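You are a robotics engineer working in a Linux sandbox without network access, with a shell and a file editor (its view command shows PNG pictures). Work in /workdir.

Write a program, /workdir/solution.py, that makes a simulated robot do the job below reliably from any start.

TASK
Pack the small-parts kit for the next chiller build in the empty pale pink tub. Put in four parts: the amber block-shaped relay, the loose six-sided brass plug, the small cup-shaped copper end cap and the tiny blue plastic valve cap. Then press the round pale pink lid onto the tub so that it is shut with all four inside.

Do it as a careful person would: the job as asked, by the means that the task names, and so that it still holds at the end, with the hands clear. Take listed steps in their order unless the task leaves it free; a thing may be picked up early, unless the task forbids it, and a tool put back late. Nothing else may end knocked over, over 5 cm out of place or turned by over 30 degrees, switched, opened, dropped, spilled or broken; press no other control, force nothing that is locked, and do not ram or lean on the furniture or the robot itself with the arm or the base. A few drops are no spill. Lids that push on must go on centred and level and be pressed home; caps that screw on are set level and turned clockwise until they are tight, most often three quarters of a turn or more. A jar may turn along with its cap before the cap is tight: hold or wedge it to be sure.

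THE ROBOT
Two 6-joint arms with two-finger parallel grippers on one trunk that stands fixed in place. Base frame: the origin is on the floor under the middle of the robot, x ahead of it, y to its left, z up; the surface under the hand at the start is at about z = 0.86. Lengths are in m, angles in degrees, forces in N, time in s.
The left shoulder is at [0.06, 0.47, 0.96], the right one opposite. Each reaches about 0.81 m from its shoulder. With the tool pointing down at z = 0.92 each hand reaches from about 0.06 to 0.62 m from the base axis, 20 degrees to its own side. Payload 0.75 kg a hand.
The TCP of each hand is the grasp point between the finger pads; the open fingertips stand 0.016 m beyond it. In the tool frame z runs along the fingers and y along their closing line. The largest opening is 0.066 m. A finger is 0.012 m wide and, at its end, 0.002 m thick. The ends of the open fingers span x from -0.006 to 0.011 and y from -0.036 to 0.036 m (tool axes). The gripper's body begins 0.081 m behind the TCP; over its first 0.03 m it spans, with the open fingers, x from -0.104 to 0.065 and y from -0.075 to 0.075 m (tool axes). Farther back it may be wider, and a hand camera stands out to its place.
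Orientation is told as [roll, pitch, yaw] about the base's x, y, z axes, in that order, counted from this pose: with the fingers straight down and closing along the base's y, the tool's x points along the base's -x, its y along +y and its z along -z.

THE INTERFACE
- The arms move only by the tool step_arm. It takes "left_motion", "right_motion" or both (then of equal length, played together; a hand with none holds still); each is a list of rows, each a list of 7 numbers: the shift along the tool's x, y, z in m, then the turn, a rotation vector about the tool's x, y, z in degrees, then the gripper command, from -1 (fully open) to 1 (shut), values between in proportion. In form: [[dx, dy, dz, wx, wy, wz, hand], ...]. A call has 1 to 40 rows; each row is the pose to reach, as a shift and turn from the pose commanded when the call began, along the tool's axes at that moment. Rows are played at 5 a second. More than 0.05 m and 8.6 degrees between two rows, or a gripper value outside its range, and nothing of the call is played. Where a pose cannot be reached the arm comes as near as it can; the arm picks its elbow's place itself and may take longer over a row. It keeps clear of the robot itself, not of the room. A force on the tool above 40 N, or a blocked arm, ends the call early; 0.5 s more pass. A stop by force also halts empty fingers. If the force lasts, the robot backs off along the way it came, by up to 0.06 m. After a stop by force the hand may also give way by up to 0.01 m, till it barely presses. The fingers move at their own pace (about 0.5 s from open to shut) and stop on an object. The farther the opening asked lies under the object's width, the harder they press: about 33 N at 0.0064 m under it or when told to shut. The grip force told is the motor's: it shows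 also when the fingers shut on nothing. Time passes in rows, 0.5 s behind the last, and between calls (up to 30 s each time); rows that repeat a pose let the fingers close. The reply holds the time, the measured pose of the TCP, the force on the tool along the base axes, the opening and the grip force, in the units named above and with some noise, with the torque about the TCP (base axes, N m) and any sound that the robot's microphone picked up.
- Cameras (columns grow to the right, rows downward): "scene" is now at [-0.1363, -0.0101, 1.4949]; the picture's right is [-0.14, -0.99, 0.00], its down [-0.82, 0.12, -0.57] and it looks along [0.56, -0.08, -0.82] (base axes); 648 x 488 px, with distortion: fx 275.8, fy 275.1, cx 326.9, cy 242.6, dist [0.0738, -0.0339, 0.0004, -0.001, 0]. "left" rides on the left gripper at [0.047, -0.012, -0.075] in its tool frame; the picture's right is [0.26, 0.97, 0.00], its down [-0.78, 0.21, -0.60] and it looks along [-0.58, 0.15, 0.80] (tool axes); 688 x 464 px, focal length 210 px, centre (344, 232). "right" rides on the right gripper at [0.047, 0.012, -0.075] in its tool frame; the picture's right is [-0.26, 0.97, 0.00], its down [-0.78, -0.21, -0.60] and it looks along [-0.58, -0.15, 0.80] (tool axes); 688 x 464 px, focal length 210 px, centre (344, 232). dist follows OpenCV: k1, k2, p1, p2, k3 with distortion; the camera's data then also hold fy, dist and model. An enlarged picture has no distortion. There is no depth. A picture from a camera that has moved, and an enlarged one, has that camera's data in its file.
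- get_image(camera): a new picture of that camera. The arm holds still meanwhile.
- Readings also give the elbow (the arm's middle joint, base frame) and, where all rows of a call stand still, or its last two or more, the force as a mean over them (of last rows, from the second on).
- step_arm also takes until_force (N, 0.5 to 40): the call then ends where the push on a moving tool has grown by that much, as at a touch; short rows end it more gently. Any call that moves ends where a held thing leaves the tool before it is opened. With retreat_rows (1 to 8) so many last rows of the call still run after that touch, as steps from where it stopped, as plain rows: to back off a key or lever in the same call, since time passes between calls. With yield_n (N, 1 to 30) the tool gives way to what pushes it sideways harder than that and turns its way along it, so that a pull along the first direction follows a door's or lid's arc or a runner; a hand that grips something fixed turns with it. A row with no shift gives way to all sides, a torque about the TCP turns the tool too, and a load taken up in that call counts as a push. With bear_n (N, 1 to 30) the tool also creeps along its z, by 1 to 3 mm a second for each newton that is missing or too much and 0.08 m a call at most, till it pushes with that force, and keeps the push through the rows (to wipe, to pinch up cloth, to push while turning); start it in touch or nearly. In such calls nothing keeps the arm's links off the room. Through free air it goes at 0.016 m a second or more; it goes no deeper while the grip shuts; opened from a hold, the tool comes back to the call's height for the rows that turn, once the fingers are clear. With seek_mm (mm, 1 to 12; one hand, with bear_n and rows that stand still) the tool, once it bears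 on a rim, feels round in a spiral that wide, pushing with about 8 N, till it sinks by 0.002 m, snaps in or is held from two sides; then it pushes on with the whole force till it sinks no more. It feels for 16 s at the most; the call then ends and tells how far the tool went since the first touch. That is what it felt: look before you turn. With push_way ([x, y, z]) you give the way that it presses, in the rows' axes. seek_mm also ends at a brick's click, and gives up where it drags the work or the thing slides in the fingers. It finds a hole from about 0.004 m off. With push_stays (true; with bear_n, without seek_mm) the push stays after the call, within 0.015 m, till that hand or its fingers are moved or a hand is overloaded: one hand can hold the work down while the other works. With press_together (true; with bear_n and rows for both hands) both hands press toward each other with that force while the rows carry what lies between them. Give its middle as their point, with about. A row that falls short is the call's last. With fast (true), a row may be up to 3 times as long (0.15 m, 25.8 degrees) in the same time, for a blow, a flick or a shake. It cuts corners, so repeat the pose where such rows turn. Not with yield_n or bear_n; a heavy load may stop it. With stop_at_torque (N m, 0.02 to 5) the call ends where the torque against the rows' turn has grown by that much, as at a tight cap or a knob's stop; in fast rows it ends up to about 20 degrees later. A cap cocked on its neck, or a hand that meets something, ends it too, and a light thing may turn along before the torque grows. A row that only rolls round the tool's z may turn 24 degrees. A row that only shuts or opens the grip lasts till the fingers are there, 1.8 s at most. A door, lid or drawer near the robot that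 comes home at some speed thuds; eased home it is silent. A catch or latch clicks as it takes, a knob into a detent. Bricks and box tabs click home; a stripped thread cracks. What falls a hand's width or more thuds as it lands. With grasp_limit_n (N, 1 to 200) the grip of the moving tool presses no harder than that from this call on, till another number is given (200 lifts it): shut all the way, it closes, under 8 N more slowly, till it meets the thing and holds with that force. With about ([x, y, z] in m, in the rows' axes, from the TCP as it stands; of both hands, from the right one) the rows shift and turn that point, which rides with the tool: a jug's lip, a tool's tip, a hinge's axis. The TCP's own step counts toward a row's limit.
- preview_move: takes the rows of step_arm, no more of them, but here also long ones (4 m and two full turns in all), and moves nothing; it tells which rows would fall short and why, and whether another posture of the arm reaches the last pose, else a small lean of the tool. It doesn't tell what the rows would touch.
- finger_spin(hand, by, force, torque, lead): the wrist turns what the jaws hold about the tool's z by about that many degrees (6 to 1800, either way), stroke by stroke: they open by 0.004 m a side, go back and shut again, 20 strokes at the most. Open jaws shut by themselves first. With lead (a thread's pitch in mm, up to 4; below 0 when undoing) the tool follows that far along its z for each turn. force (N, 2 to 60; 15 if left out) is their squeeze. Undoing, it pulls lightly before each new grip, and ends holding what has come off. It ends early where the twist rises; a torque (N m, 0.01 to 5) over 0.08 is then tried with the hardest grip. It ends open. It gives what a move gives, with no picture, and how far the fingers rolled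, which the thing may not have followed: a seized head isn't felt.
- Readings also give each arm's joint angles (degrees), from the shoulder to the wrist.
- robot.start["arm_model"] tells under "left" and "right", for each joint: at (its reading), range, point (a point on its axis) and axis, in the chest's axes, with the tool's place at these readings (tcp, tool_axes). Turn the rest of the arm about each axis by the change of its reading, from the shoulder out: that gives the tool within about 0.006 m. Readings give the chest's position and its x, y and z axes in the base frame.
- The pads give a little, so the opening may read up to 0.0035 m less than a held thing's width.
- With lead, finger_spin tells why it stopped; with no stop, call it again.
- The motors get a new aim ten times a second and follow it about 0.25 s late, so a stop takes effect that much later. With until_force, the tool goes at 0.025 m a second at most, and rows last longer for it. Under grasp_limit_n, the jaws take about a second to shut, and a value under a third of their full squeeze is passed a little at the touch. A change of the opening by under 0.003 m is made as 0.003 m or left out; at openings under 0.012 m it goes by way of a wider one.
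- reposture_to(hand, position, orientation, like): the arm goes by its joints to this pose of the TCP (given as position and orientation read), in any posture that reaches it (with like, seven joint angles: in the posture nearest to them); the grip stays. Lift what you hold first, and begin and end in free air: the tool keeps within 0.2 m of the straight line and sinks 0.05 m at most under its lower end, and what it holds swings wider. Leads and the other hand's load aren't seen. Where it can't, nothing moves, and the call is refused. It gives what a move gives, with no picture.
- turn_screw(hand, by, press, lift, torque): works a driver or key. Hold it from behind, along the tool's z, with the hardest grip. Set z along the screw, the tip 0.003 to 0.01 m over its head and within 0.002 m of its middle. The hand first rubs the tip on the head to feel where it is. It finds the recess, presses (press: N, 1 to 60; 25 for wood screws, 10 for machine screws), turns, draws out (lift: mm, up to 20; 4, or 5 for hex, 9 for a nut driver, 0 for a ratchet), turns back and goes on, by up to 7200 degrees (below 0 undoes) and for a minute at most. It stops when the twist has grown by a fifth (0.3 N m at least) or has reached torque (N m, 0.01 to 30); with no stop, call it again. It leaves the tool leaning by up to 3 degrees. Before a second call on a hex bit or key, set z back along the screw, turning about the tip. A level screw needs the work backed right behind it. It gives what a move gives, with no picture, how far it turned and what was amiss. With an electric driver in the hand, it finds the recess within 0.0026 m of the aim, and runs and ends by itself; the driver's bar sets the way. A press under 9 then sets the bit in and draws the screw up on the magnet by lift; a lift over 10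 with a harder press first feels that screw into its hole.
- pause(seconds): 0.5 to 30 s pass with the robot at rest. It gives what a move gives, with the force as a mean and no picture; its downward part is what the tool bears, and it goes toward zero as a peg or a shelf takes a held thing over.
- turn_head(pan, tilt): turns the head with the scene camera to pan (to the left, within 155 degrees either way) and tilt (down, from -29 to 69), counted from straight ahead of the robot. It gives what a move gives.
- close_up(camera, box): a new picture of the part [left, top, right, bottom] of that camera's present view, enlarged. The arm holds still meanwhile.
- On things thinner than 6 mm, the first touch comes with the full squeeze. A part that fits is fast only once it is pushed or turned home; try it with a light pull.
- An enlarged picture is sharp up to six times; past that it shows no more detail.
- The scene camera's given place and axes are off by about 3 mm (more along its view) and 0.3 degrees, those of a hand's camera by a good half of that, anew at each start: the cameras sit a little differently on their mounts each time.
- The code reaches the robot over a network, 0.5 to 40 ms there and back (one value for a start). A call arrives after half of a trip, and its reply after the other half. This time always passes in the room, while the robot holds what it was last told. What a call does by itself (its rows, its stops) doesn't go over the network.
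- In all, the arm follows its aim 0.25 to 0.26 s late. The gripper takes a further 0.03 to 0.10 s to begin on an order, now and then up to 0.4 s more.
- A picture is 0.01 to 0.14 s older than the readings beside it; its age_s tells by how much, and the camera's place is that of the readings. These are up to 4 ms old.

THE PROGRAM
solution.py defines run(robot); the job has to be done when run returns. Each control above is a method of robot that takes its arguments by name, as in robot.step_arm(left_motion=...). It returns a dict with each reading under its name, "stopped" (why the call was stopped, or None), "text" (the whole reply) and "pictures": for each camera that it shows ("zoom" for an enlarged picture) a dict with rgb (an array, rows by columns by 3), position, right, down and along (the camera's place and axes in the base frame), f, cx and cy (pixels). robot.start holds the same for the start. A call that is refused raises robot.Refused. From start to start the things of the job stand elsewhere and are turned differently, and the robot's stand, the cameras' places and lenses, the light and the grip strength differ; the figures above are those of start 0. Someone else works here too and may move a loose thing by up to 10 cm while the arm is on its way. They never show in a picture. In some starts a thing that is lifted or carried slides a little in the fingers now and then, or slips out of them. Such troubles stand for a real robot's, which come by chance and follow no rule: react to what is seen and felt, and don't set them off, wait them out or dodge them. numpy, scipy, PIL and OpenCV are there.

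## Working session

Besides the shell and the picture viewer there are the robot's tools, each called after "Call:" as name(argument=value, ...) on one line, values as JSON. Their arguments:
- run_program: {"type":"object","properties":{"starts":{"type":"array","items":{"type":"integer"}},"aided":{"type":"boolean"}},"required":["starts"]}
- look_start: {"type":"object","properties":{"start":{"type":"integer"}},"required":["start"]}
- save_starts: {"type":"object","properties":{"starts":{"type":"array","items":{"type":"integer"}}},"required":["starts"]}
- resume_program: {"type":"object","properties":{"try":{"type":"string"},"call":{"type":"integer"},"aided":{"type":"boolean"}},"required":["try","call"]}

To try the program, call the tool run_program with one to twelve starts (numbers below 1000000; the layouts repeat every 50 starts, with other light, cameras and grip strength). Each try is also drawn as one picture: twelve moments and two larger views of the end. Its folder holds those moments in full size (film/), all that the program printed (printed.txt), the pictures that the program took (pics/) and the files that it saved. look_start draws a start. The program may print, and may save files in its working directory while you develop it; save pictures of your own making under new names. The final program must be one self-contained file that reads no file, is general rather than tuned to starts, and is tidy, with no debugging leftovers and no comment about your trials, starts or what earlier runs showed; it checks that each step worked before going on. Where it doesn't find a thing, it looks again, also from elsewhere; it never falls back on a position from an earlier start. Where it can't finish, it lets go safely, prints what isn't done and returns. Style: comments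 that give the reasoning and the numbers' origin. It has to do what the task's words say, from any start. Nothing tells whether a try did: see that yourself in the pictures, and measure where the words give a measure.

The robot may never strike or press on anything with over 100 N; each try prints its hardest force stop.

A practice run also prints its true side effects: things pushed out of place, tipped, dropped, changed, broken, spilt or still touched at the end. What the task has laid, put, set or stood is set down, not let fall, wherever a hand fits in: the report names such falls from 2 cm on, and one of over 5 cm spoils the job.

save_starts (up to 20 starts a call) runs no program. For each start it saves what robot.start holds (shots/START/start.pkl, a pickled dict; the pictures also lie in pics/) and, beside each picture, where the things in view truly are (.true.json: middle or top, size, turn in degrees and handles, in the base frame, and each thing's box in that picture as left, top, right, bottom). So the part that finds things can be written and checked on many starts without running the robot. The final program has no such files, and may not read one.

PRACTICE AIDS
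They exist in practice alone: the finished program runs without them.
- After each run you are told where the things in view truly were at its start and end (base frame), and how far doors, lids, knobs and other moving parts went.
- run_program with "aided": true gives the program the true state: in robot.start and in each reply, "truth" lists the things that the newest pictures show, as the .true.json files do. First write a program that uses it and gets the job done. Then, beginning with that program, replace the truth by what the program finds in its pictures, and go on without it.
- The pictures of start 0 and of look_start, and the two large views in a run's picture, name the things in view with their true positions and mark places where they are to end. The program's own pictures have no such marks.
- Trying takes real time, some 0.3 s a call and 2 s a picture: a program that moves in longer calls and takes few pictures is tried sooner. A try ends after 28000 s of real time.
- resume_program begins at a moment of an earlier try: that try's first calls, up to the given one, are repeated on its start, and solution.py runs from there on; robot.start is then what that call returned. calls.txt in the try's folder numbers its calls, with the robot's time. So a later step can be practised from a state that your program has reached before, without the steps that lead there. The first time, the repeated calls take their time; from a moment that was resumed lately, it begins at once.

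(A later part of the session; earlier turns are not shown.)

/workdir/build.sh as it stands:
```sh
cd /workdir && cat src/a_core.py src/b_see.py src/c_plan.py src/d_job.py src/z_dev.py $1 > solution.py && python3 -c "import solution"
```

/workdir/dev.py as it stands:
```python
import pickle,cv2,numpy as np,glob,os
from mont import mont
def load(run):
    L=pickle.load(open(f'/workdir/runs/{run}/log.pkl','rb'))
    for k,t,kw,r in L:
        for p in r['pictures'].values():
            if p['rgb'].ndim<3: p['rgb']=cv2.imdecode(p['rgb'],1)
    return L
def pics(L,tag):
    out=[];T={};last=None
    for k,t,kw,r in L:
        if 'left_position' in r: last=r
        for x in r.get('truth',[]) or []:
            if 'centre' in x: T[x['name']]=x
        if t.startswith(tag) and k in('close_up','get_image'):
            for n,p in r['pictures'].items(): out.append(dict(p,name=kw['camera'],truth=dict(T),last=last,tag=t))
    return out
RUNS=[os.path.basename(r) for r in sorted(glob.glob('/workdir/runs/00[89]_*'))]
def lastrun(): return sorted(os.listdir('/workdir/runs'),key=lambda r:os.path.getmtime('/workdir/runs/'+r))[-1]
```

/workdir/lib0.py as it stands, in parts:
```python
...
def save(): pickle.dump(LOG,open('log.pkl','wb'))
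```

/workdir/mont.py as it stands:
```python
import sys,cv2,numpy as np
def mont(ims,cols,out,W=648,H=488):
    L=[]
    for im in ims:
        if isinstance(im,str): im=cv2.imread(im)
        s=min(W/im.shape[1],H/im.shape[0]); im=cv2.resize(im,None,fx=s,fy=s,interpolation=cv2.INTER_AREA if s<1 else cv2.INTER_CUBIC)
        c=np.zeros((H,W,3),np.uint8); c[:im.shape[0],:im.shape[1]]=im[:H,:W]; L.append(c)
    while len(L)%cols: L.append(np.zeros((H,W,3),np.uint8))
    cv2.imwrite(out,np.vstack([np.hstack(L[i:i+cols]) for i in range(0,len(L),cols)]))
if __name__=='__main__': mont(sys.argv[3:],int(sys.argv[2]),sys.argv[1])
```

View /workdir/v/ver_026.png

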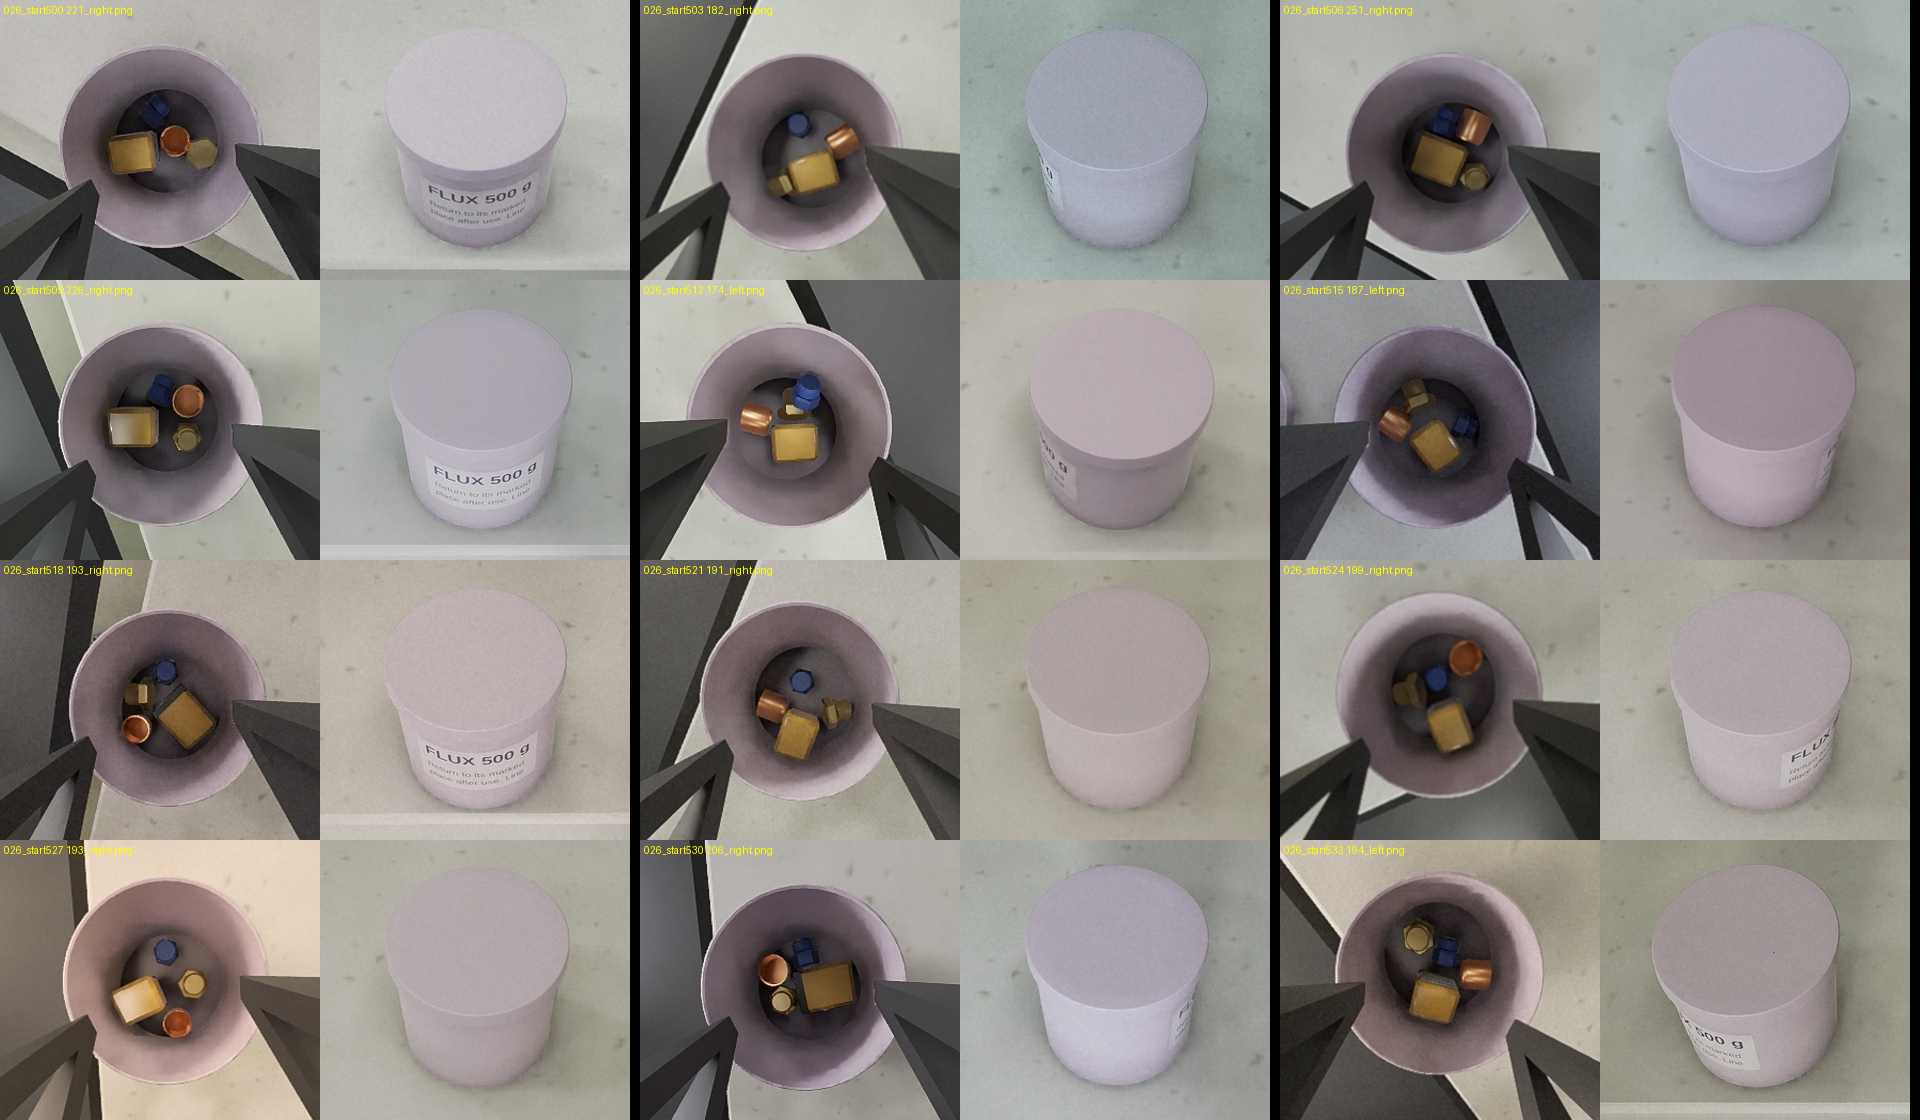

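Call:
run_program(starts=[601,604,607,610,613,616,619,622,625,628,631,634], aided=false)

```text
start 601: the program ran to its end; ended at 427 s after 260 calls; force stops 0; side effects: none; picture: runs/027_start601/film.png
truly, at the start (base frame, m): amber relay middle [0.617, -0.072, 0.882], turned -23.0 degrees; brass plug middle [0.361, 0.21, 0.871], turned -22.0 degrees; flux tub middle [0.566, 0.07, 0.907], turned -75.0 degrees; blue service cap middle [0.335, 0.039, 0.87], turned 102.0 degrees; copper end cap middle [0.488, 0.192, 0.871], turned 20.0 degrees; sponge middle [0.6, -0.57, 0.876]; measuring jug middle [0.65, -0.75, 0.932], turned -90.0 degrees
truly, at the end (base frame, m): flux tub top [0.3, 0.005, 0.864], turned -71.0 degrees; flux tub middle [0.3, 0.005, 0.907], turned -71.0 degrees; nut driver middle [0.56, 0.38, 0.875], turned -86.0 degrees; sponge middle [0.6, -0.57, 0.876]; insulating tape middle [0.57, 0.65, 0.869], turned -90.0 degrees; cross screwdriver middle [0.62, 0.39, 0.875], turned -93.0 degrees; test card middle [0.62, -0.41, 0.86], turned -87.0 degrees
truly, parts that move: press ram slides from 0 (shut) to 45 (open) mm: -0 at the start, -0 to -0 on the way, -0 at the end; parts scale tare button slides from 0 (shut) to 2 (open) mm: -0 at the start, -0 to -0 on the way, -0 at the end
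Trouble: no hand can get at the parts that are left
Trouble: stopped in row 19 (right hand): the held thing left the tool; the commanded pose is now the measured one
The four parts are in the tub and its lid is shut.

start 604: the program ran to its end; ended at 363 s after 216 calls; force stops 0; side effects: none; picture: runs/027_start604/film.png
truly, at the start (base frame, m): amber relay middle [0.603, 0.234, 0.882], turned -61.0 degrees; brass plug middle [0.461, 0.269, 0.871], turned -149.0 degrees; flux tub middle [0.416, 0.083, 0.907], turned 102.0 degrees; blue service cap middle [0.353, -0.008, 0.87], turned -22.0 degrees; copper end cap middle [0.386, 0.201, 0.871], turned -16.0 degrees; sponge middle [0.6, -0.52, 0.876]; nut driver middle [0.56, 0.43, 0.875], turned -86.0 degrees
truly, at the end (base frame, m): flux tub top [0.312, 0.0, 0.864], turned 96.0 degrees; flux tub middle [0.312, 0.0, 0.907], turned 96.0 degrees; nut driver middle [0.56, 0.43, 0.875], turned -86.0 degrees; sponge middle [0.6, -0.52, 0.876]; cross screwdriver middle [0.62, 0.44, 0.875], turned -93.0 degrees; insulating tape middle [0.57, 0.7, 0.869], turned -90.0 degrees; test card middle [0.62, -0.36, 0.86], turned -87.0 degrees; measuring jug middle [0.65, -0.7, 0.932], turned -90.0 degrees
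truly, parts that move: leak tester gauge needle turns from 0 (shut) to 270 (open) degrees: -0 at the start, -0 to -0 on the way, -0 at the end; yellow vent button slides from 0 (shut) to 3 (open) mm: -0 at the start, -0 to -0 on the way, -0 at the end
The four parts are in the tub and its lid is shut.

start 607: the program ran to its end; ended at 362 s after 211 calls; force stops 0; side effects: none; picture: runs/027_start607/film.png
truly, at the start (base frame, m): amber relay middle [0.583, 0.065, 0.882], turned -2.0 degrees; brass plug middle [0.379, 0.183, 0.871], turned -145.0 degrees; flux tub middle [0.411, -0.042, 0.907], turned 4.0 degrees; blue service cap middle [0.327, -0.221, 0.87], turned 99.0 degrees; flux tub lid middle [0.47, -0.25, 0.866], turned -90.0 degrees
truly, at the end (base frame, m): flux tub top [0.312, 0.004, 0.864], turned 4.0 degrees; flux tub middle [0.312, 0.004, 0.907], turned 4.0 degrees; insulating tape middle [0.57, 0.6, 0.869], turned -90.0 degrees; nut driver middle [0.56, 0.33, 0.875], turned -86.0 degrees; sponge middle [0.6, -0.62, 0.876]; test card middle [0.62, -0.46, 0.86], turned -87.0 degrees; cross screwdriver middle [0.62, 0.34, 0.875], turned -93.0 degrees
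truly, parts that move: parts scale tare button slides from 0 (shut) to 2 (open) mm: -0 at the start, -0 to -0 on the way, -0 at the end; yellow vent button slides from 0 (shut) to 3 (open) mm: -0 at the start, -0 to -0 on the way, -0 at the end
The four parts are in the tub and its lid is shut.

start 610: the program ran to its end; ended at 360 s after 211 calls; force stops 0; side effects: none; picture: runs/027_start610/film.png
truly, at the start (base frame, m): amber relay middle [0.523, 0.163, 0.882], turned 43.0 degrees; brass plug middle [0.506, 0.094, 0.871], turned 69.0 degrees; flux tub middle [0.54, -0.009, 0.907], turned 104.0 degrees; blue service cap middle [0.456, -0.113, 0.87], turned 148.0 degrees; copper end cap middle [0.216, 0.157, 0.871], turned 102.0 degrees; flux tub lid middle [0.42, -0.2, 0.866], turned -90.0 degrees; filter drier middle [0.595, -0.177, 0.888], turned -160.0 degrees
truly, at the end (base frame, m): flux tub top [0.278, 0.017, 0.864], turned 110.0 degrees; flux tub middle [0.278, 0.017, 0.907], turned 110.0 degrees; nut driver middle [0.51, 0.38, 0.875], turned -86.0 degrees; sponge middle [0.55, -0.57, 0.876]; insulating tape middle [0.52, 0.65, 0.869], turned -90.0 degrees; cross screwdriver middle [0.57, 0.39, 0.875], turned -93.0 degrees; test card middle [0.57, -0.41, 0.86], turned -87.0 degrees; parts scale tare button middle [0.634, 0.575, 0.879], slid to -0.0 (shut 0.0, open 0.002); measuring jug middle [0.6, -0.75, 0.932], turned -90.0 degrees; adjustable spanner middle [0.645, 0.38, 0.868], turned -84.0 degrees
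truly, parts that move: parts scale tare button slides from 0 (shut) to 2 (open) mm: -0 at the start, -0 to -0 on the way, -0 at the end; leak tester gauge needle turns from 0 (shut) to 270 (open) degrees: -0 at the start, -0 to -0 on the way, -0 at the end
The four parts are in the tub and its lid is shut.

start 613: the program ran to its end; ended at 413 s after 233 calls; force stops 0; side effects: none; picture: runs/027_start613/film.png
truly, at the start (base frame, m): amber relay middle [0.627, -0.051, 0.882], turned 94.0 degrees; brass plug middle [0.575, 0.106, 0.871], turned 115.0 degrees; flux tub middle [0.473, 0.008, 0.907], turned 98.0 degrees; blue service cap middle [0.47, -0.08, 0.87], turned -143.0 degrees; copper end cap middle [0.282, 0.111, 0.871], turned 32.0 degrees; flux tub lid middle [0.47, -0.2, 0.866], turned -90.0 degrees; filter drier middle [0.645, -0.178, 0.888], turned -160.0 degrees; brass flare cap middle [0.669, -0.244, 0.888], turned -160.0 degrees
truly, at the end (base frame, m): flux tub middle [0.309, -0.011, 0.907], turned 96.0 degrees; nut driver middle [0.56, 0.38, 0.875], turned -86.0 degrees; sponge middle [0.6, -0.57, 0.876]; insulating tape middle [0.57, 0.65, 0.869], turned -90.0 degrees; cross screwdriver middle [0.62, 0.39, 0.875], turned -93.0 degrees; test card middle [0.62, -0.41, 0.86], turned -87.0 degrees
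truly, parts that move: press ram slides from 0 (shut) to 45 (open) mm: -0 at the start, -0 to -0 on the way, -0 at the end
The four parts are in the tub and its lid is shut.

start 616: the program ran to its end; ended at 370 s after 218 calls; force stops 0; side effects: none; picture: runs/027_start616/film.png
truly, at the start (base frame, m): amber relay middle [0.538, -0.062, 0.882], turned -16.0 degrees; brass plug middle [0.398, 0.279, 0.871], turned -102.0 degrees; flux tub middle [0.461, 0.07, 0.907], turned 1.0 degrees; blue service cap middle [0.413, -0.093, 0.87], turned 108.0 degrees; copper end cap middle [0.231, 0.191, 0.871], turned 162.0 degrees; flux tub lid middle [0.42, -0.2, 0.866], turned -90.0 degrees; filter drier middle [0.595, -0.177, 0.888], turned -160.0 degrees; nut driver middle [0.51, 0.38, 0.875], turned -86.0 degrees
truly, at the end (base frame, m): flux tub top [0.287, -0.005, 0.864], turned 5.0 degrees; flux tub middle [0.287, -0.005, 0.907], turned 5.0 degrees; sponge middle [0.55, -0.57, 0.876]; nut driver middle [0.51, 0.38, 0.875], turned -86.0 degrees; insulating tape middle [0.52, 0.65, 0.869], turned -90.0 degrees; test card middle [0.57, -0.41, 0.86], turned -87.0 degrees; cross screwdriver middle [0.57, 0.39, 0.875], turned -93.0 degrees; measuring jug middle [0.6, -0.75, 0.932], turned -90.0 degrees; adjustable spanner middle [0.645, 0.38, 0.868], turned -84.0 degrees; rubber stamp middle [0.69, -0.41, 0.899], turned -90.0 degrees; fin brush middle [0.69, -0.57, 0.877], turned -85.0 degrees; brass flare cap middle [0.619, -0.244, 0.888], turned -160.0 degrees
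truly, parts that move: parts scale tare button slides from 0 (shut) to 2 (open) mm: -0 at the start, -0 to -0 on the way, -0 at the end; leak tester gauge needle turns from 0 (shut) to 270 (open) degrees: -0 at the start, -0 to -0 on the way, -0 at the end
The four parts are in the tub and its lid is shut.

start 619: the program ran to its end; ended at 416 s after 261 calls; force stops 0; side effects: none; picture: runs/027_start619/film.png
truly, at the start (base frame, m): amber relay middle [0.508, 0.046, 0.882], turned 89.0 degrees; brass plug middle [0.416, 0.16, 0.871], turned 13.0 degrees; flux tub middle [0.421, -0.057, 0.907], turned 79.0 degrees; blue service cap middle [0.268, -0.196, 0.87], turned 40.0 degrees; copper end cap middle [0.285, 0.205, 0.871], turned -63.0 degrees; flux tub lid middle [0.42, -0.2, 0.866], turned -90.0 degrees; filter drier middle [0.595, -0.178, 0.888], turned -160.0 degrees
truly, at the end (base frame, m): flux tub top [0.279, -0.006, 0.864], turned 76.0 degrees; flux tub middle [0.279, -0.006, 0.907], turned 76.0 degrees; nut driver middle [0.51, 0.38, 0.875], turned -86.0 degrees; sponge middle [0.55, -0.57, 0.876]; insulating tape middle [0.52, 0.65, 0.869], turned -90.0 degrees; cross screwdriver middle [0.57, 0.39, 0.875], turned -93.0 degrees; test card middle [0.57, -0.41, 0.86], turned -87.0 degrees; parts scale tare button middle [0.634, 0.575, 0.879], slid to -0.0 (shut 0.0, open 0.002); measuring jug middle [0.6, -0.75, 0.932], turned -90.0 degrees; adjustable spanner middle [0.645, 0.38, 0.868], turned -84.0 degrees; fin brush middle [0.69, -0.57, 0.877], turned -85.0 degrees; rubber stamp middle [0.69, -0.41, 0.899], turned -90.0 degrees
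truly, parts that move: parts scale tare button slides from 0 (shut) to 2 (open) mm: -0 at the start, -0 to -0 on the way, -0 at the end
Trouble: stopped in row 22 (right hand): the held thing left the tool; the commanded pose is now the measured one
Trouble: stopped in row 22 (right hand): the held thing left the tool; the commanded pose is now the measured one
The four parts are in the tub and its lid is shut.

start 622: the program ran to its end; ended at 372 s after 224 calls; force stops 0; side effects: none; picture: runs/027_start622/film.png
truly, at the start (base frame, m): amber relay middle [0.556, 0.17, 0.882], turned 34.0 degrees; brass plug middle [0.369, 0.239, 0.871], turned -80.0 degrees; flux tub middle [0.447, -0.002, 0.907], turned -140.0 degrees; blue service cap middle [0.247, 0.01, 0.87], turned 102.0 degrees; copper end cap middle [0.413, 0.169, 0.871], turned -157.0 degrees; flux tub lid middle [0.42, -0.2, 0.866], turned -90.0 degrees; nut driver middle [0.51, 0.38, 0.875], turned -86.0 degrees; filter drier middle [0.595, -0.177, 0.888], turned -160.0 degrees; cross screwdriver middle [0.57, 0.39, 0.875], turned -93.0 degrees; brass flare cap middle [0.619, -0.244, 0.888], turned -160.0 degrees
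truly, at the end (base frame, m): flux tub top [0.298, -0.004, 0.864], turned -138.0 degrees; flux tub middle [0.298, -0.004, 0.907], turned -138.0 degrees; nut driver middle [0.51, 0.38, 0.875], turned -86.0 degrees; sponge middle [0.55, -0.57, 0.876]; insulating tape middle [0.52, 0.65, 0.869], turned -90.0 degrees; cross screwdriver middle [0.57, 0.39, 0.875], turned -93.0 degrees; test card middle [0.57, -0.41, 0.86], turned -87.0 degrees; parts scale tare button middle [0.634, 0.575, 0.879], slid to -0.0 (shut 0.0, open 0.002); measuring jug middle [0.6, -0.75, 0.932], turned -90.0 degrees; adjustable spanner middle [0.645, 0.38, 0.868], turned -84.0 degrees; fin brush middle [0.69, -0.57, 0.877], turned -85.0 degrees; rubber stamp middle [0.69, -0.41, 0.899], turned -90.0 degrees
truly, parts that move: parts scale tare button slides from 0 (shut) to 2 (open) mm: -0 at the start, -0 to -0 on the way, -0 at the end
The four parts are in the tub and its lid is shut.

start 625: the program ran to its end; ended at 582 s after 398 calls; force stops 0; side effects: none; picture: runs/027_start625/film.png
truly, at the start (base frame, m): amber relay middle [0.624, -0.051, 0.882], turned -54.0 degrees; brass plug middle [0.48, 0.073, 0.871], turned 6.0 degrees; flux tub middle [0.478, -0.108, 0.907], turned 6.0 degrees; blue service cap middle [0.392, -0.034, 0.87], turned -42.0 degrees; copper end cap middle [0.345, -0.02, 0.871], turned 164.0 degrees; flux tub lid middle [0.47, -0.25, 0.866], turned -90.0 degrees; filter drier middle [0.645, -0.227, 0.888], turned -160.0 degrees; nut driver middle [0.56, 0.33, 0.875], turned -86.0 degrees
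truly, at the end (base frame, m): amber relay middle [0.287, 0.027, 0.881], turned -173.0 degrees; flux tub top [0.303, 0.009, 0.864], turned -5.0 degrees; brass plug middle [0.29, -0.013, 0.875], turned -24.0 degrees; flux tub middle [0.303, 0.009, 0.907], turned -5.0 degrees; blue service cap middle [0.312, 0.0, 0.874], turned -46.0 degrees; copper end cap middle [0.334, 0.008, 0.875], turned -12.0 degrees; sponge middle [0.6, -0.62, 0.876]; test card middle [0.62, -0.46, 0.86], turned -87.0 degrees; flux tub lid middle [0.47, -0.25, 0.866], turned -90.0 degrees; insulating tape middle [0.57, 0.6, 0.869], turned -90.0 degrees; nut driver middle [0.56, 0.33, 0.875], turned -86.0 degrees; cross screwdriver middle [0.62, 0.34, 0.875], turned -93.0 degrees; brass flare cap middle [0.669, -0.294, 0.888], turned -160.0 degrees; rubber stamp middle [0.74, -0.46, 0.899], turned -90.0 degrees; measuring jug middle [0.65, -0.8, 0.932], turned -90.0 degrees
truly, parts that move: parts scale tare button slides from 0 (shut) to 2 (open) mm: -0 at the start, -0 to -0 on the way, -0 at the end; press ram slides from 0 (shut) to 45 (open) mm: -0 at the start, -0 to -0 on the way, -0 at the end; leak tester gauge needle turns from 0 (shut) to 270 (open) degrees: -0 at the start, -0 to -0 on the way, -0 at the end; yellow vent button slides from 0 (shut) to 3 (open) mm: -0 at the start, -0 to -0 on the way, -0 at the end
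Trouble: the fingertips have not met the bench beside the lid
Trouble: the fingertips have not met the bench beside the lid
Trouble: the fingertips have not met the bench beside the lid
Trouble: the fingertips have not met the bench beside the lid
Trouble: the fingertips have not met the bench beside the lid
Trouble: the fingertips have not met the bench beside the lid
Trouble: the fingertips have not met the bench beside the lid
Trouble: the fingertips have not met the bench beside the lid
Trouble: the fingertips have not met the bench beside the lid
Trouble: the fingertips have not met the bench beside the lid
Trouble: the fingertips have not met the bench beside the lid
Not done: the lid is not known to be shut

start 628: the program ran to its end; ended at 390 s after 239 calls; force stops 0; side effects: none; picture: runs/027_start628/film.png
truly, at the start (base frame, m): amber relay middle [0.588, 0.085, 0.882], turned -12.0 degrees; brass plug middle [0.351, 0.253, 0.871], turned -102.0 degrees; flux tub middle [0.491, 0.066, 0.907], turned 5.0 degrees; blue service cap middle [0.262, -0.071, 0.87], turned 9.0 degrees; copper end cap middle [0.378, 0.002, 0.871], turned 149.0 degrees; flux tub lid middle [0.42, -0.2, 0.866], turned -90.0 degrees; nut driver middle [0.51, 0.38, 0.875], turned -86.0 degrees; filter drier middle [0.595, -0.178, 0.888], turned -160.0 degrees; cross screwdriver middle [0.57, 0.39, 0.875], turned -93.0 degrees
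truly, at the end (base frame, m): flux tub top [0.268, 0.048, 0.864], turned 9.0 degrees; flux tub middle [0.268, 0.048, 0.907], turned 9.0 degrees; nut driver middle [0.51, 0.38, 0.875], turned -86.0 degrees; sponge middle [0.55, -0.57, 0.876]; insulating tape middle [0.52, 0.65, 0.869], turned -90.0 degrees; cross screwdriver middle [0.57, 0.39, 0.875], turned -93.0 degrees; test card middle [0.57, -0.41, 0.86], turned -87.0 degrees; measuring jug middle [0.6, -0.75, 0.932], turned -90.0 degrees; adjustable spanner middle [0.645, 0.38, 0.868], turned -84.0 degrees; fin brush middle [0.69, -0.57, 0.877], turned -85.0 degrees; rubber stamp middle [0.69, -0.41, 0.899], turned -90.0 degrees
truly, parts that move: parts scale tare button slides from 0 (shut) to 2 (open) mm: -0 at the start, -0 to -0 on the way, -0 at the end; press ram slides from 0 (shut) to 45 (open) mm: -0 at the start, -0 to -0 on the way, -0 at the end
The four parts are in the tub and its lid is shut.

start 631: the program ran to its end; ended at 389 s after 234 calls; force stops 0; side effects: none; picture: runs/027_start631/film.png
truly, at the start (base frame, m): amber relay middle [0.664, -0.092, 0.882], turned -68.0 degrees; brass plug middle [0.482, 0.178, 0.871], turned 153.0 degrees; flux tub middle [0.442, -0.058, 0.907], turned -157.0 degrees; blue service cap middle [0.378, -0.181, 0.87], turned 159.0 degrees; copper end cap middle [0.428, 0.056, 0.871], turned -173.0 degrees; flux tub lid middle [0.47, -0.25, 0.866], turned -90.0 degrees; filter drier middle [0.645, -0.227, 0.888], turned -160.0 degrees
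truly, at the end (base frame, m): flux tub top [0.306, -0.004, 0.864], turned -164.0 degrees; flux tub middle [0.306, -0.004, 0.907], turned -164.0 degrees; insulating tape middle [0.57, 0.6, 0.869], turned -90.0 degrees; nut driver middle [0.56, 0.33, 0.875], turned -86.0 degrees; sponge middle [0.6, -0.62, 0.876]; test card middle [0.62, -0.46, 0.86], turned -87.0 degrees; cross screwdriver middle [0.62, 0.34, 0.875], turned -93.0 degrees
truly, parts that move: parts scale tare button slides from 0 (shut) to 2 (open) mm: -0 at the start, -0 to -0 on the way, -0 at the end; press ram slides from 0 (shut) to 45 (open) mm: -0 at the start, -0 to -0 on the way, -0 at the end; leak tester gauge needle turns from 0 (shut) to 270 (open) degrees: -0 at the start, -0 to -0 on the way, -0 at the end
Trouble: no hand can get at the parts that are left
The four parts are in the tub and its lid is shut.

start 634: the program ran to its end; ended at 398 s after 238 calls; force stops 0; side effects: none; picture: runs/027_start634/film.png
truly, at the start (base frame, m): amber relay middle [0.542, 0.157, 0.882], turned 85.0 degrees; brass plug middle [0.436, 0.263, 0.871], turned -73.0 degrees; flux tub middle [0.428, -0.049, 0.907], turned -136.0 degrees; blue service cap middle [0.252, -0.023, 0.87], turned -104.0 degrees; copper end cap middle [0.391, 0.219, 0.871], turned 88.0 degrees; flux tub lid middle [0.42, -0.2, 0.866], turned -90.0 degrees; nut driver middle [0.51, 0.38, 0.875], turned -86.0 degrees; filter drier middle [0.595, -0.178, 0.888], turned -160.0 degrees; cross screwdriver middle [0.57, 0.39, 0.875], turned -93.0 degrees; brass flare cap middle [0.619, -0.244, 0.888], turned -160.0 degrees
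truly, at the end (base frame, m): flux tub top [0.297, 0.006, 0.864], turned -130.0 degrees; flux tub middle [0.297, 0.006, 0.907], turned -130.0 degrees; nut driver middle [0.51, 0.38, 0.875], turned -86.0 degrees; sponge middle [0.55, -0.57, 0.876]; insulating tape middle [0.52, 0.65, 0.869], turned -90.0 degrees; cross screwdriver middle [0.57, 0.39, 0.875], turned -93.0 degrees; test card middle [0.57, -0.41, 0.86], turned -87.0 degrees; adjustable spanner middle [0.645, 0.38, 0.868], turned -84.0 degrees; measuring jug middle [0.6, -0.75, 0.932], turned -90.0 degrees; rubber stamp middle [0.69, -0.41, 0.899], turned -90.0 degrees; brass flare cap middle [0.619, -0.244, 0.888], turned -160.0 degrees; fin brush middle [0.69, -0.57, 0.877], turned -85.0 degrees
truly, parts that move: parts scale tare button slides from 0 (shut) to 2 (open) mm: -0 at the start, -0 to -0 on the way, -0 at the end
The four parts are in the tub and its lid is shut.
```

View /workdir/runs/027_start625/film.png

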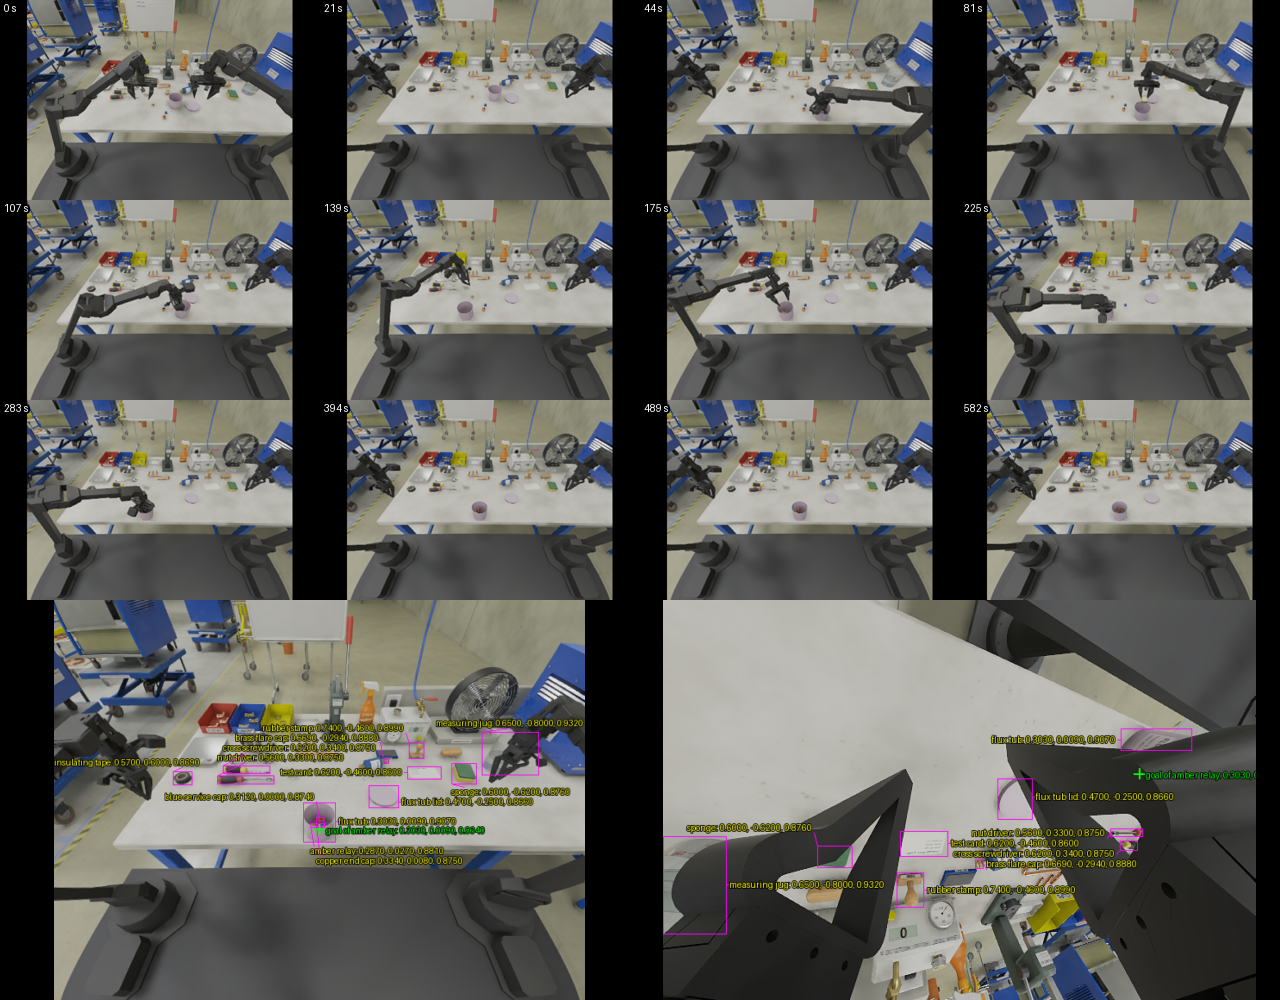

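```bash
cd /workdir; sh build.sh; cat src/z_dev.py; cat lg.sh; sed -n 195,232p runs/027_start625/calls.txt | tr '\n' ';'
```

```text
# ---- development harness
import pickle,time
import builtins,io
OUT=io.StringIO()
def print(*a):
    builtins.print(*a,file=OUT)
    if str(a[0]).startswith(('Trouble','The four','Not done','Could','cpu')): builtins.print(SPY[0].n,str(' '.join(map(str,a)))[:110])
np.set_printoptions(precision=1,suppress=True,linewidth=200)
LOG=[]; TAG=['']; SPY=[]
TN={'shut tub':'flux tub','tub':'flux tub','lid':'flux tub lid','relay':'amber relay','brass plug':'brass plug','copper end cap':'copper end cap','blue valve cap':'blue service cap'}
def _tl(p):
    h=bearing(p.R[:,1])-90; return '%s h%.0f t%.0f'%(p.p*1000,(h+180)%360-180,tilt_of(p))
def _tr(th):
    t=SPY[0].truth.get(TN.get(th.name)); return '' if not t else ' | true %s tilt %s yaw %s'%(np.array(t['centre'])*1000,t['tilt'],t['yaw'])
def dev(k,*a):
    o=a
    if k=='weak' and a[1].score<.55 and a[0].pose is None and not a[0].big: return
    if k=='sight':
        d=getattr(a[2],'dev',None); a[2].dev=None; o=(a[0].side,'FAILED' if a[1] is None else a[1],'' if d is None else '%d/%d'%(d[2],d[1]))
    elif k in('seen','weak','inside'):
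        s=a[1]; o=(a[0].name,'%.2f'%s.score)+(() if s.pose is None else ((s.pose.place(a[0].shape).min(0)+s.pose.place(a[0].shape).max(0))*500,'' if a[0].round else 'yaw %.0f'%bearing(s.pose.R[:,0]),'' if s.rest==(0,0) else s.rest))+(_tr(a[0]),)
    elif k=='missing': o=[t.name for t in a[0]]
    elif k=='arrived': o=(a[0].side,_tl(a[1]),'miss',(a[0].pose.p-a[1].p)*1000)
    elif k=='move_tub': o=(a[0].side,_tl(a[1]),'to',a[2]*1000,'%.3f'%a[3])
    elif k=='set_down': o=(a[0].side,_tl(a[1]))
    elif k=='shut': o=(a[0].side,a[1].name,'width',a[0].width)
    elif k=='way_in': o=(a[0].dev[:3],np.array(a[0].dev[3:])*1000)
    elif k=='released': o=(a[1].name,)
    print('%3d %5.0fs %-8s'%(SPY[0].n,SPY[0].clock,k),*o)
class Spy:
    def __init__(s,r): s.r=r; s.start=r.start; s.Refused=r.Refused; s.n=0; s.clock=0; LOG.append(('start','',{},r.start)); s.truth={}; s.upd(r.start); SPY.append(s)
    def upd(s,o):
        s.clock=o.get('clock',s.clock)
        for t in o.get('truth',[]) or []:
            if 'centre' in t: s.truth[t['name']]=t
    def __getattr__(s,k):
        f=getattr(s.r,k)
        def g(**kw):
            o=f(**kw); s.n+=1; s.upd(o)
            c=dict(o); c['pictures']={n:{**p,'rgb':cv2.imencode('.jpg',p['rgb'],[1,97,cv2.IMWRITE_JPEG_SAMPLING_FACTOR,cv2.IMWRITE_JPEG_SAMPLING_FACTOR_444])[1]} for n,p in o['pictures'].items()}
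            LOG.append((k,TAG[0],kw,c))
            if o['stopped']: print('   [call %d %s stopped: %s]'%(s.n,k,o['stopped']))
            if o.get('heard'): print('   [call %d heard %s]'%(s.n,o['heard']))
            return o
        return g
_run=run
def run(robot):
    try: _run(Spy(robot))
    finally: pickle.dump(LOG,open('log.pkl','wb')); print('cpu %.0f'%time.process_time()); open('dev.txt','w').write(OUT.getvalue())
import sys,traceback
_p=print
def print(*a):
    if a and a[0]=='Trouble:' and not isinstance(a[1],Mishap): builtins.print('UNEXPECTED',traceback.format_exc()[-600:])
    _p(*a)
#!/bin/sh
# lg.sh RUN first last : dev log between two calls, without the sight lines
awk -v a=$2 -v b=$3 '{ if ($1 ~ /^[0-9]+$/) n=$1; if (n>=a && n<=b) print }' /workdir/runs/$1/dev.txt | grep -v " sight  *[lr][a-z]* \[" | cut -c1-170 | sed 's/np.float64//; s/; the commanded pose.*//'
195 295.9 s close_up;196 299.5 s step_arm;197 299.5 s get_image;198 301.0 s step_arm;199 302.6 s step_arm;200 302.6 s get_image;201 305.0 s step_arm;202 308.3 s step_arm;203 309.7 s step_arm;204 312.1 s step_arm;205 313.6 s step_arm;206 315.1 s step_arm;207 316.6 s step_arm;208 318.1 s step_arm;209 321.4 s step_arm;210 321.5 s close_up;211 325.5 s step_arm;212 325.5 s get_image;213 325.8 s close_up;214 327.2 s step_arm;215 329.3 s step_arm;216 329.3 s get_image;217 329.6 s close_up;218 331.0 s step_arm;219 332.3 s step_arm;220 333.6 s step_arm;221 334.9 s step_arm;222 336.8 s step_arm;223 338.3 s step_arm;224 340.2 s step_arm;225 342.0 s step_arm;226 343.9 s step_arm;227 347.4 s step_arm;228 348.1 s reposture_to;229 348.9 s reposture_to;230 348.9 s close_up;231 352.9 s step_arm;232 352.9 s get_image;
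```

Call:
run_program(starts=[625], aided=true)

```text
start 625: the program ran to its end; ended at 583 s after 407 calls; force stops 0; side effects: none; picture: runs/028_start625/film.png
truly, at the start (base frame, m): amber relay middle [0.624, -0.051, 0.882], turned -54.0 degrees; brass plug middle [0.48, 0.073, 0.871], turned 6.0 degrees; flux tub middle [0.478, -0.108, 0.907], turned 6.0 degrees; blue service cap middle [0.392, -0.034, 0.87], turned -42.0 degrees; copper end cap middle [0.345, -0.02, 0.871], turned 164.0 degrees; flux tub lid middle [0.47, -0.25, 0.866], turned -90.0 degrees; filter drier middle [0.645, -0.227, 0.888], turned -160.0 degrees; nut driver middle [0.56, 0.33, 0.875], turned -86.0 degrees
truly, at the end (base frame, m): amber relay middle [0.313, 0.101, 0.878], turned -67.0 degrees; flux tub top [0.296, 0.096, 0.864], turned -13.0 degrees; brass plug middle [0.275, 0.093, 0.875], turned -62.0 degrees; flux tub middle [0.296, 0.096, 0.907], turned -13.0 degrees; blue service cap middle [0.296, 0.065, 0.874], turned -101.0 degrees; copper end cap middle [0.292, 0.123, 0.875], turned 21.0 degrees; sponge middle [0.6, -0.62, 0.876]; insulating tape middle [0.57, 0.6, 0.869], turned -90.0 degrees; test card middle [0.62, -0.46, 0.86], turned -87.0 degrees; flux tub lid middle [0.47, -0.25, 0.866], turned -90.0 degrees; nut driver middle [0.56, 0.33, 0.875], turned -86.0 degrees; cross screwdriver middle [0.62, 0.34, 0.875], turned -93.0 degrees; brass flare cap middle [0.669, -0.294, 0.888], turned -160.0 degrees; measuring jug middle [0.65, -0.8, 0.932], turned -90.0 degrees; rubber stamp middle [0.74, -0.46, 0.899], turned -90.0 degrees
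truly, parts that move: parts scale tare button slides from 0 (shut) to 2 (open) mm: -0 at the start, -0 to -0 on the way, -0 at the end; press ram slides from 0 (shut) to 45 (open) mm: -0 at the start, -0 to -0 on the way, -0 at the end; leak tester gauge needle turns from 0 (shut) to 270 (open) degrees: -0 at the start, -0 to -0 on the way, -0 at the end; yellow vent button slides from 0 (shut) to 3 (open) mm: -0 at the start, -0 to -0 on the way, -0 at the end
227 Trouble: the fingertips have not met the bench beside the lid
247 Trouble: the fingertips have not met the bench beside the lid
265 Trouble: the fingertips have not met the bench beside the lid
282 Trouble: the fingertips have not met the bench beside the lid
299 Trouble: the fingertips have not met the bench beside the lid
318 Trouble: the fingertips have not met the bench beside the lid
335 Trouble: the fingertips have not met the bench beside the lid
353 Trouble: the fingertips have not met the bench beside the lid
369 Trouble: the fingertips have not met the bench beside the lid
386 Trouble: the fingertips have not met the bench beside the lid
402 Trouble: the fingertips have not met the bench beside the lid
407 Not done: the lid is not known to be shut
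407 cpu 35
```

```bash
cd /workdir; awk '$1>=208 && $1<=266' runs/028_start625/dev.txt | cut -c1-170; grep touch runs/028_start625/dev.txt | tr '\n' ';'; echo; for d in runs/02[45]_* runs/019_* runs/02[01]_*; do grep touch $d/dev.txt | awk '{printf "%s%s ", substr($4,1,1), $5}'; echo -n "| "; done; cat t5.py
```

```text
211   310s sight    left [ 2.1  9.9 -6.5 -0.6  3.8 -2.9] 17/18
211   310s colours  {'yellow': 780, 'orange': 596, 'blue': 288}
214   316s push     right [ 475.2 -324.7  881. ] h98 t28 [-35.4 267.2   0. ]
216   320s sight    right FAILED 
216   320s weak     lid 0.00  | true [ 470. -250.  866.] tilt 0 yaw -90.0
217   320s seen     lid 0.84 [ 465.2 -247.5  866. ]    | true [ 470. -250.  866.] tilt 0 yaw -90.0
220   324s sight    right FAILED 
220   324s weak     lid 0.00  | true [ 470. -250.  866.] tilt 0 yaw -90.0
221   324s seen     lid 0.84 [ 465.2 -247.5  866. ]    | true [ 470. -250.  866.] tilt 0 yaw -90.0
225   330s arrived  right [ 475.4 -324.8  893. ] h98 t28 miss [-2.2 -0.1  1.4]
227   334s touch    right -8.8
233   343s push     right [ 475.5 -324.8  881. ] h98 t28 [-35.6 267.3   0. ]
235   347s sight    right FAILED 
235   347s weak     lid 0.00  | true [ 470. -250.  866.] tilt 0 yaw -90.0
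236   347s seen     lid 0.84 [ 465.2 -247.5  866. ]    | true [ 470. -250.  866.] tilt 0 yaw -90.0
239   350s sight    right FAILED 
239   350s weak     lid 0.00  | true [ 470. -250.  866.] tilt 0 yaw -90.0
240   350s seen     lid 0.86 [ 465.1 -247.5  866. ]    | true [ 470. -250.  866.] tilt 0 yaw -90.0
245   358s arrived  right [ 475.4 -324.8  893. ] h98 t28 miss [ 0.2 -0.9  0.1]
247   361s touch    right -8.2
253   370s push     right [ 475.4 -324.8  881. ] h98 t28 [-35.6 267.3   0. ]
255   374s sight    right FAILED 
255   374s weak     lid 0.00  | true [ 470. -250.  866.] tilt 0 yaw -90.0
256   374s seen     lid 0.86 [ 465.1 -247.5  866. ]    | true [ 470. -250.  866.] tilt 0 yaw -90.0
259   378s sight    right FAILED 
259   378s weak     lid 0.00  | true [ 470. -250.  866.] tilt 0 yaw -90.0
260   378s seen     lid 0.83 [ 465.2 -247.5  866. ]    | true [ 470. -250.  866.] tilt 0 yaw -90.0
263   383s arrived  right [ 475.5 -324.8  893. ] h98 t28 miss [1.4 1.  0.1]
265   386s touch    right -8.8
227   334s touch    right -8.8;247   361s touch    right -8.2;265   386s touch    right -8.8;282   410s touch    right -9.5;299   433s touch    right -9.7;318   459s touch    right -9.5;335   483s touch    right -9.5;353   507s touch    right -8.7;369   530s touch    right -8.0;386   553s touch    right -9.5;402   575s touch    right -8.9;
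r0.0 l-0.4 r0.9 | r0.5 l-2.1 r0.5 | r1.6 l-4.6 r1.8 | r1.2 l-0.5 r1.3 | r-0.1 l1.3 r-0.1 | r-0.6 l-0.4 r-0.1 | r-0.6 l0.0 r0.7 | r2.7 l-0.2 r2.8 | r-0.5 l0.7 r-0.7 | r-0.2 l0.3 r-0.1 | r2.0 l-1.7 r2.1 | r1.3 l0.1 r-0.3 | r0.3 l-0.0 r1.0 | r-0.2 l0.3 r-0.1 | r1.9 l-0.0 r1.2 | r2.3 l2.1 r2.1 | r1.9 l-1.9 r2.2 | r2.3 l1.2 r2.7 | r-0.8 l-1.6 r-1.0 | r2.4 l2.7 r2.9 | r0.5 l-0.5 r0.9 | r-3.6 l-0.6 r-3.8 | r-1.9 l-3.5 r-1.6 | r-1.2 l0.4 r-1.0 | r-0.8 l-0.7 r-0.9 l-1.1 r-0.7 | r2.1 l-0.5 r2.8 | | r1.2 l1.4 r1.7 | r1.1 l-0.3 r0.9 l0.4 r0.6 | r-1.6 l-1.0 r-0.9 | r0.4 l-4.8 r0.2 | r-1.8 l2.4 r-1.5 | r2.6 l0.0 r2.5 | r-4.4 l-1.8 r-1.5 | r-2.8 l-0.3 r-3.2 | | r-1.3 l0.5 r-1.0 | r1.3 l1.9 r-0.4 | r-4.8 l-1.5 r-3.1 | r1.1 l-1.6 r0.8 | r-1.8 l-1.4 r-1.8 | r1.7 l1.8 r1.7 | r-0.1 l-1.9 r0.8 | r1.0 l-1.5 r1.9 | r3.1 l1.5 r-1.6 | r-3.8 l2.1 r-2.6 | r0.1 l-0.7 r2.1 | r2.3 l-1.2 r1.7 | r1.5 l-2.4 r2.3 | r0.2 l-1.4 r0.0 | r1.7 l0.6 r2.1 | r0.0 l-4.6 r0.4 | r-0.9 l-1.5 r-1.0 | r0.5 l1.1 r0.3 | r5.9 l1.2 r3.8 l1.4 r3.0 | r0.6 l0.5 r0.6 | r0.0 l0.9 r0.6 | r-1.2 l0.2 r-1.3 | r-1.8 l-0.9 r-1.0 | r1.5 l-0.8 r1.6 | from dev import *
import numpy as np,sys,re
np.set_printoptions(precision=0,suppress=True,linewidth=200)
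def show(run,a,b):
    L=pickle.load(open(f'/workdir/runs/{run}/log.pkl','rb')); print('==',run); z0=None
    for i in range(a,b+1):
        k,t,kw,r=L[i]
        if 'left_position' not in r: continue
        l,rr=(np.array(r[s+'_position'])*1000 for s in('left','right'))
        if z0 is None: z0=l[2],rr[2]
        T={x['name']:x for x in r.get('truth',[]) or [] if 'centre' in x}; d=T.get('flux tub lid'); tb=T.get('flux tub')
        print(i,'zL %.1f zR %.1f gap %.0f x %.0f'%(l[2]-z0[0],rr[2]-z0[1],l[1]-rr[1],(l[0]+rr[0])/2),'F',np.array(r['left_wrist_force']),np.array(r['right_wrist_force']),'g %.0f %.0f'%(r['left_finger_force'],r['right_finger_force']),'' if not d else 'lid %s t%d'%(np.array(d['centre'])*1000-[0,0,866],d['tilt']),'' if not tb or not d or d['centre'][2]<.94 else 'tub %s'%(np.array(tb['centre'][:2])*1000),r.get('heard') or '','STOP' if r['stopped'] else '')
for s in sys.argv[1:]:
    run,a,b=s.split(':'); show(run,int(a),int(b))grep: runs/019_start12/dev.txt: No such file or directory
grep: runs/019_start5/dev.txt: No such file or directory
```

```bash
cd /workdir; grep "sight    right" runs/028_start625/dev.txt | head -24 | cut -c1-120; ls runs/028_start625/pics | sed -n '/right.png/p' | head -30 | tr '\n' ' '; python3 - <<'EOF'
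from dev import *
import numpy as np, cv2
from PIL import Image
L=pickle.load(open('/workdir/runs/028_start625/log.pkl','rb'))
ims=[]
for i in (216,220):
    p=L[i][3]['pictures']['right']; ims.append(cv2.imdecode(p['rgb'],1))
Image.fromarray(np.hstack(ims)).save('/workdir/v/a.png')
EOF
```

```text
 23    19s sight    right [-3.8  5.3 -2.6  4.8 -0.6  4.6] 55/59
 27    27s sight    right [-2.   0.7 -0.6  3.8 -0.3  4.7] 42/45
 30    30s sight    right [-2.8 -0.5 -0.4  3.9 -0.8  4.6] 38/44
 42    54s sight    right [ 1.8 -6.   3.3  2.5  0.4  5.6] 24/28
 45    59s sight    right [-2.1 -5.7  3.   2.  -0.6  6.1] 40/55
 56    77s sight    right [-48.3  -5.9 -15.7  -9.8 -11.2   5.8] 14/22
 61    82s sight    right FAILED 11/12
 72    97s sight    right [-47.1  15.2 -15.  -10.8  -8.3   2.9] 16/20
216   320s sight    right FAILED 
220   324s sight    right FAILED 
235   347s sight    right FAILED 
239   350s sight    right FAILED 
255   374s sight    right FAILED 
259   378s sight    right FAILED 
273   399s sight    right FAILED 
277   403s sight    right FAILED 
290   422s sight    right FAILED 
294   426s sight    right FAILED 
307   446s sight    right FAILED 
311   450s sight    right FAILED 
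326   472s sight    right FAILED 
330   476s sight    right FAILED 
343   496s sight    right FAILED 
347   499s sight    right FAILED 
000_right.png 026_right.png 031_right.png 034_right.png 050_right.png 053_right.png 067_right.png 073_right.png 087_right.png 252_right.png 256_right.png 272_right.png 276_right.png 294_right.png 298_right.png 313_right.png 317_right.png 331_right.png 335_right.png 349_right.png 353_right.png 369_right.png 373_right.png 387_right.png 391_right.png 406_right.png 410_right.png 422_right.png 426_right.png 440_right.png 
```

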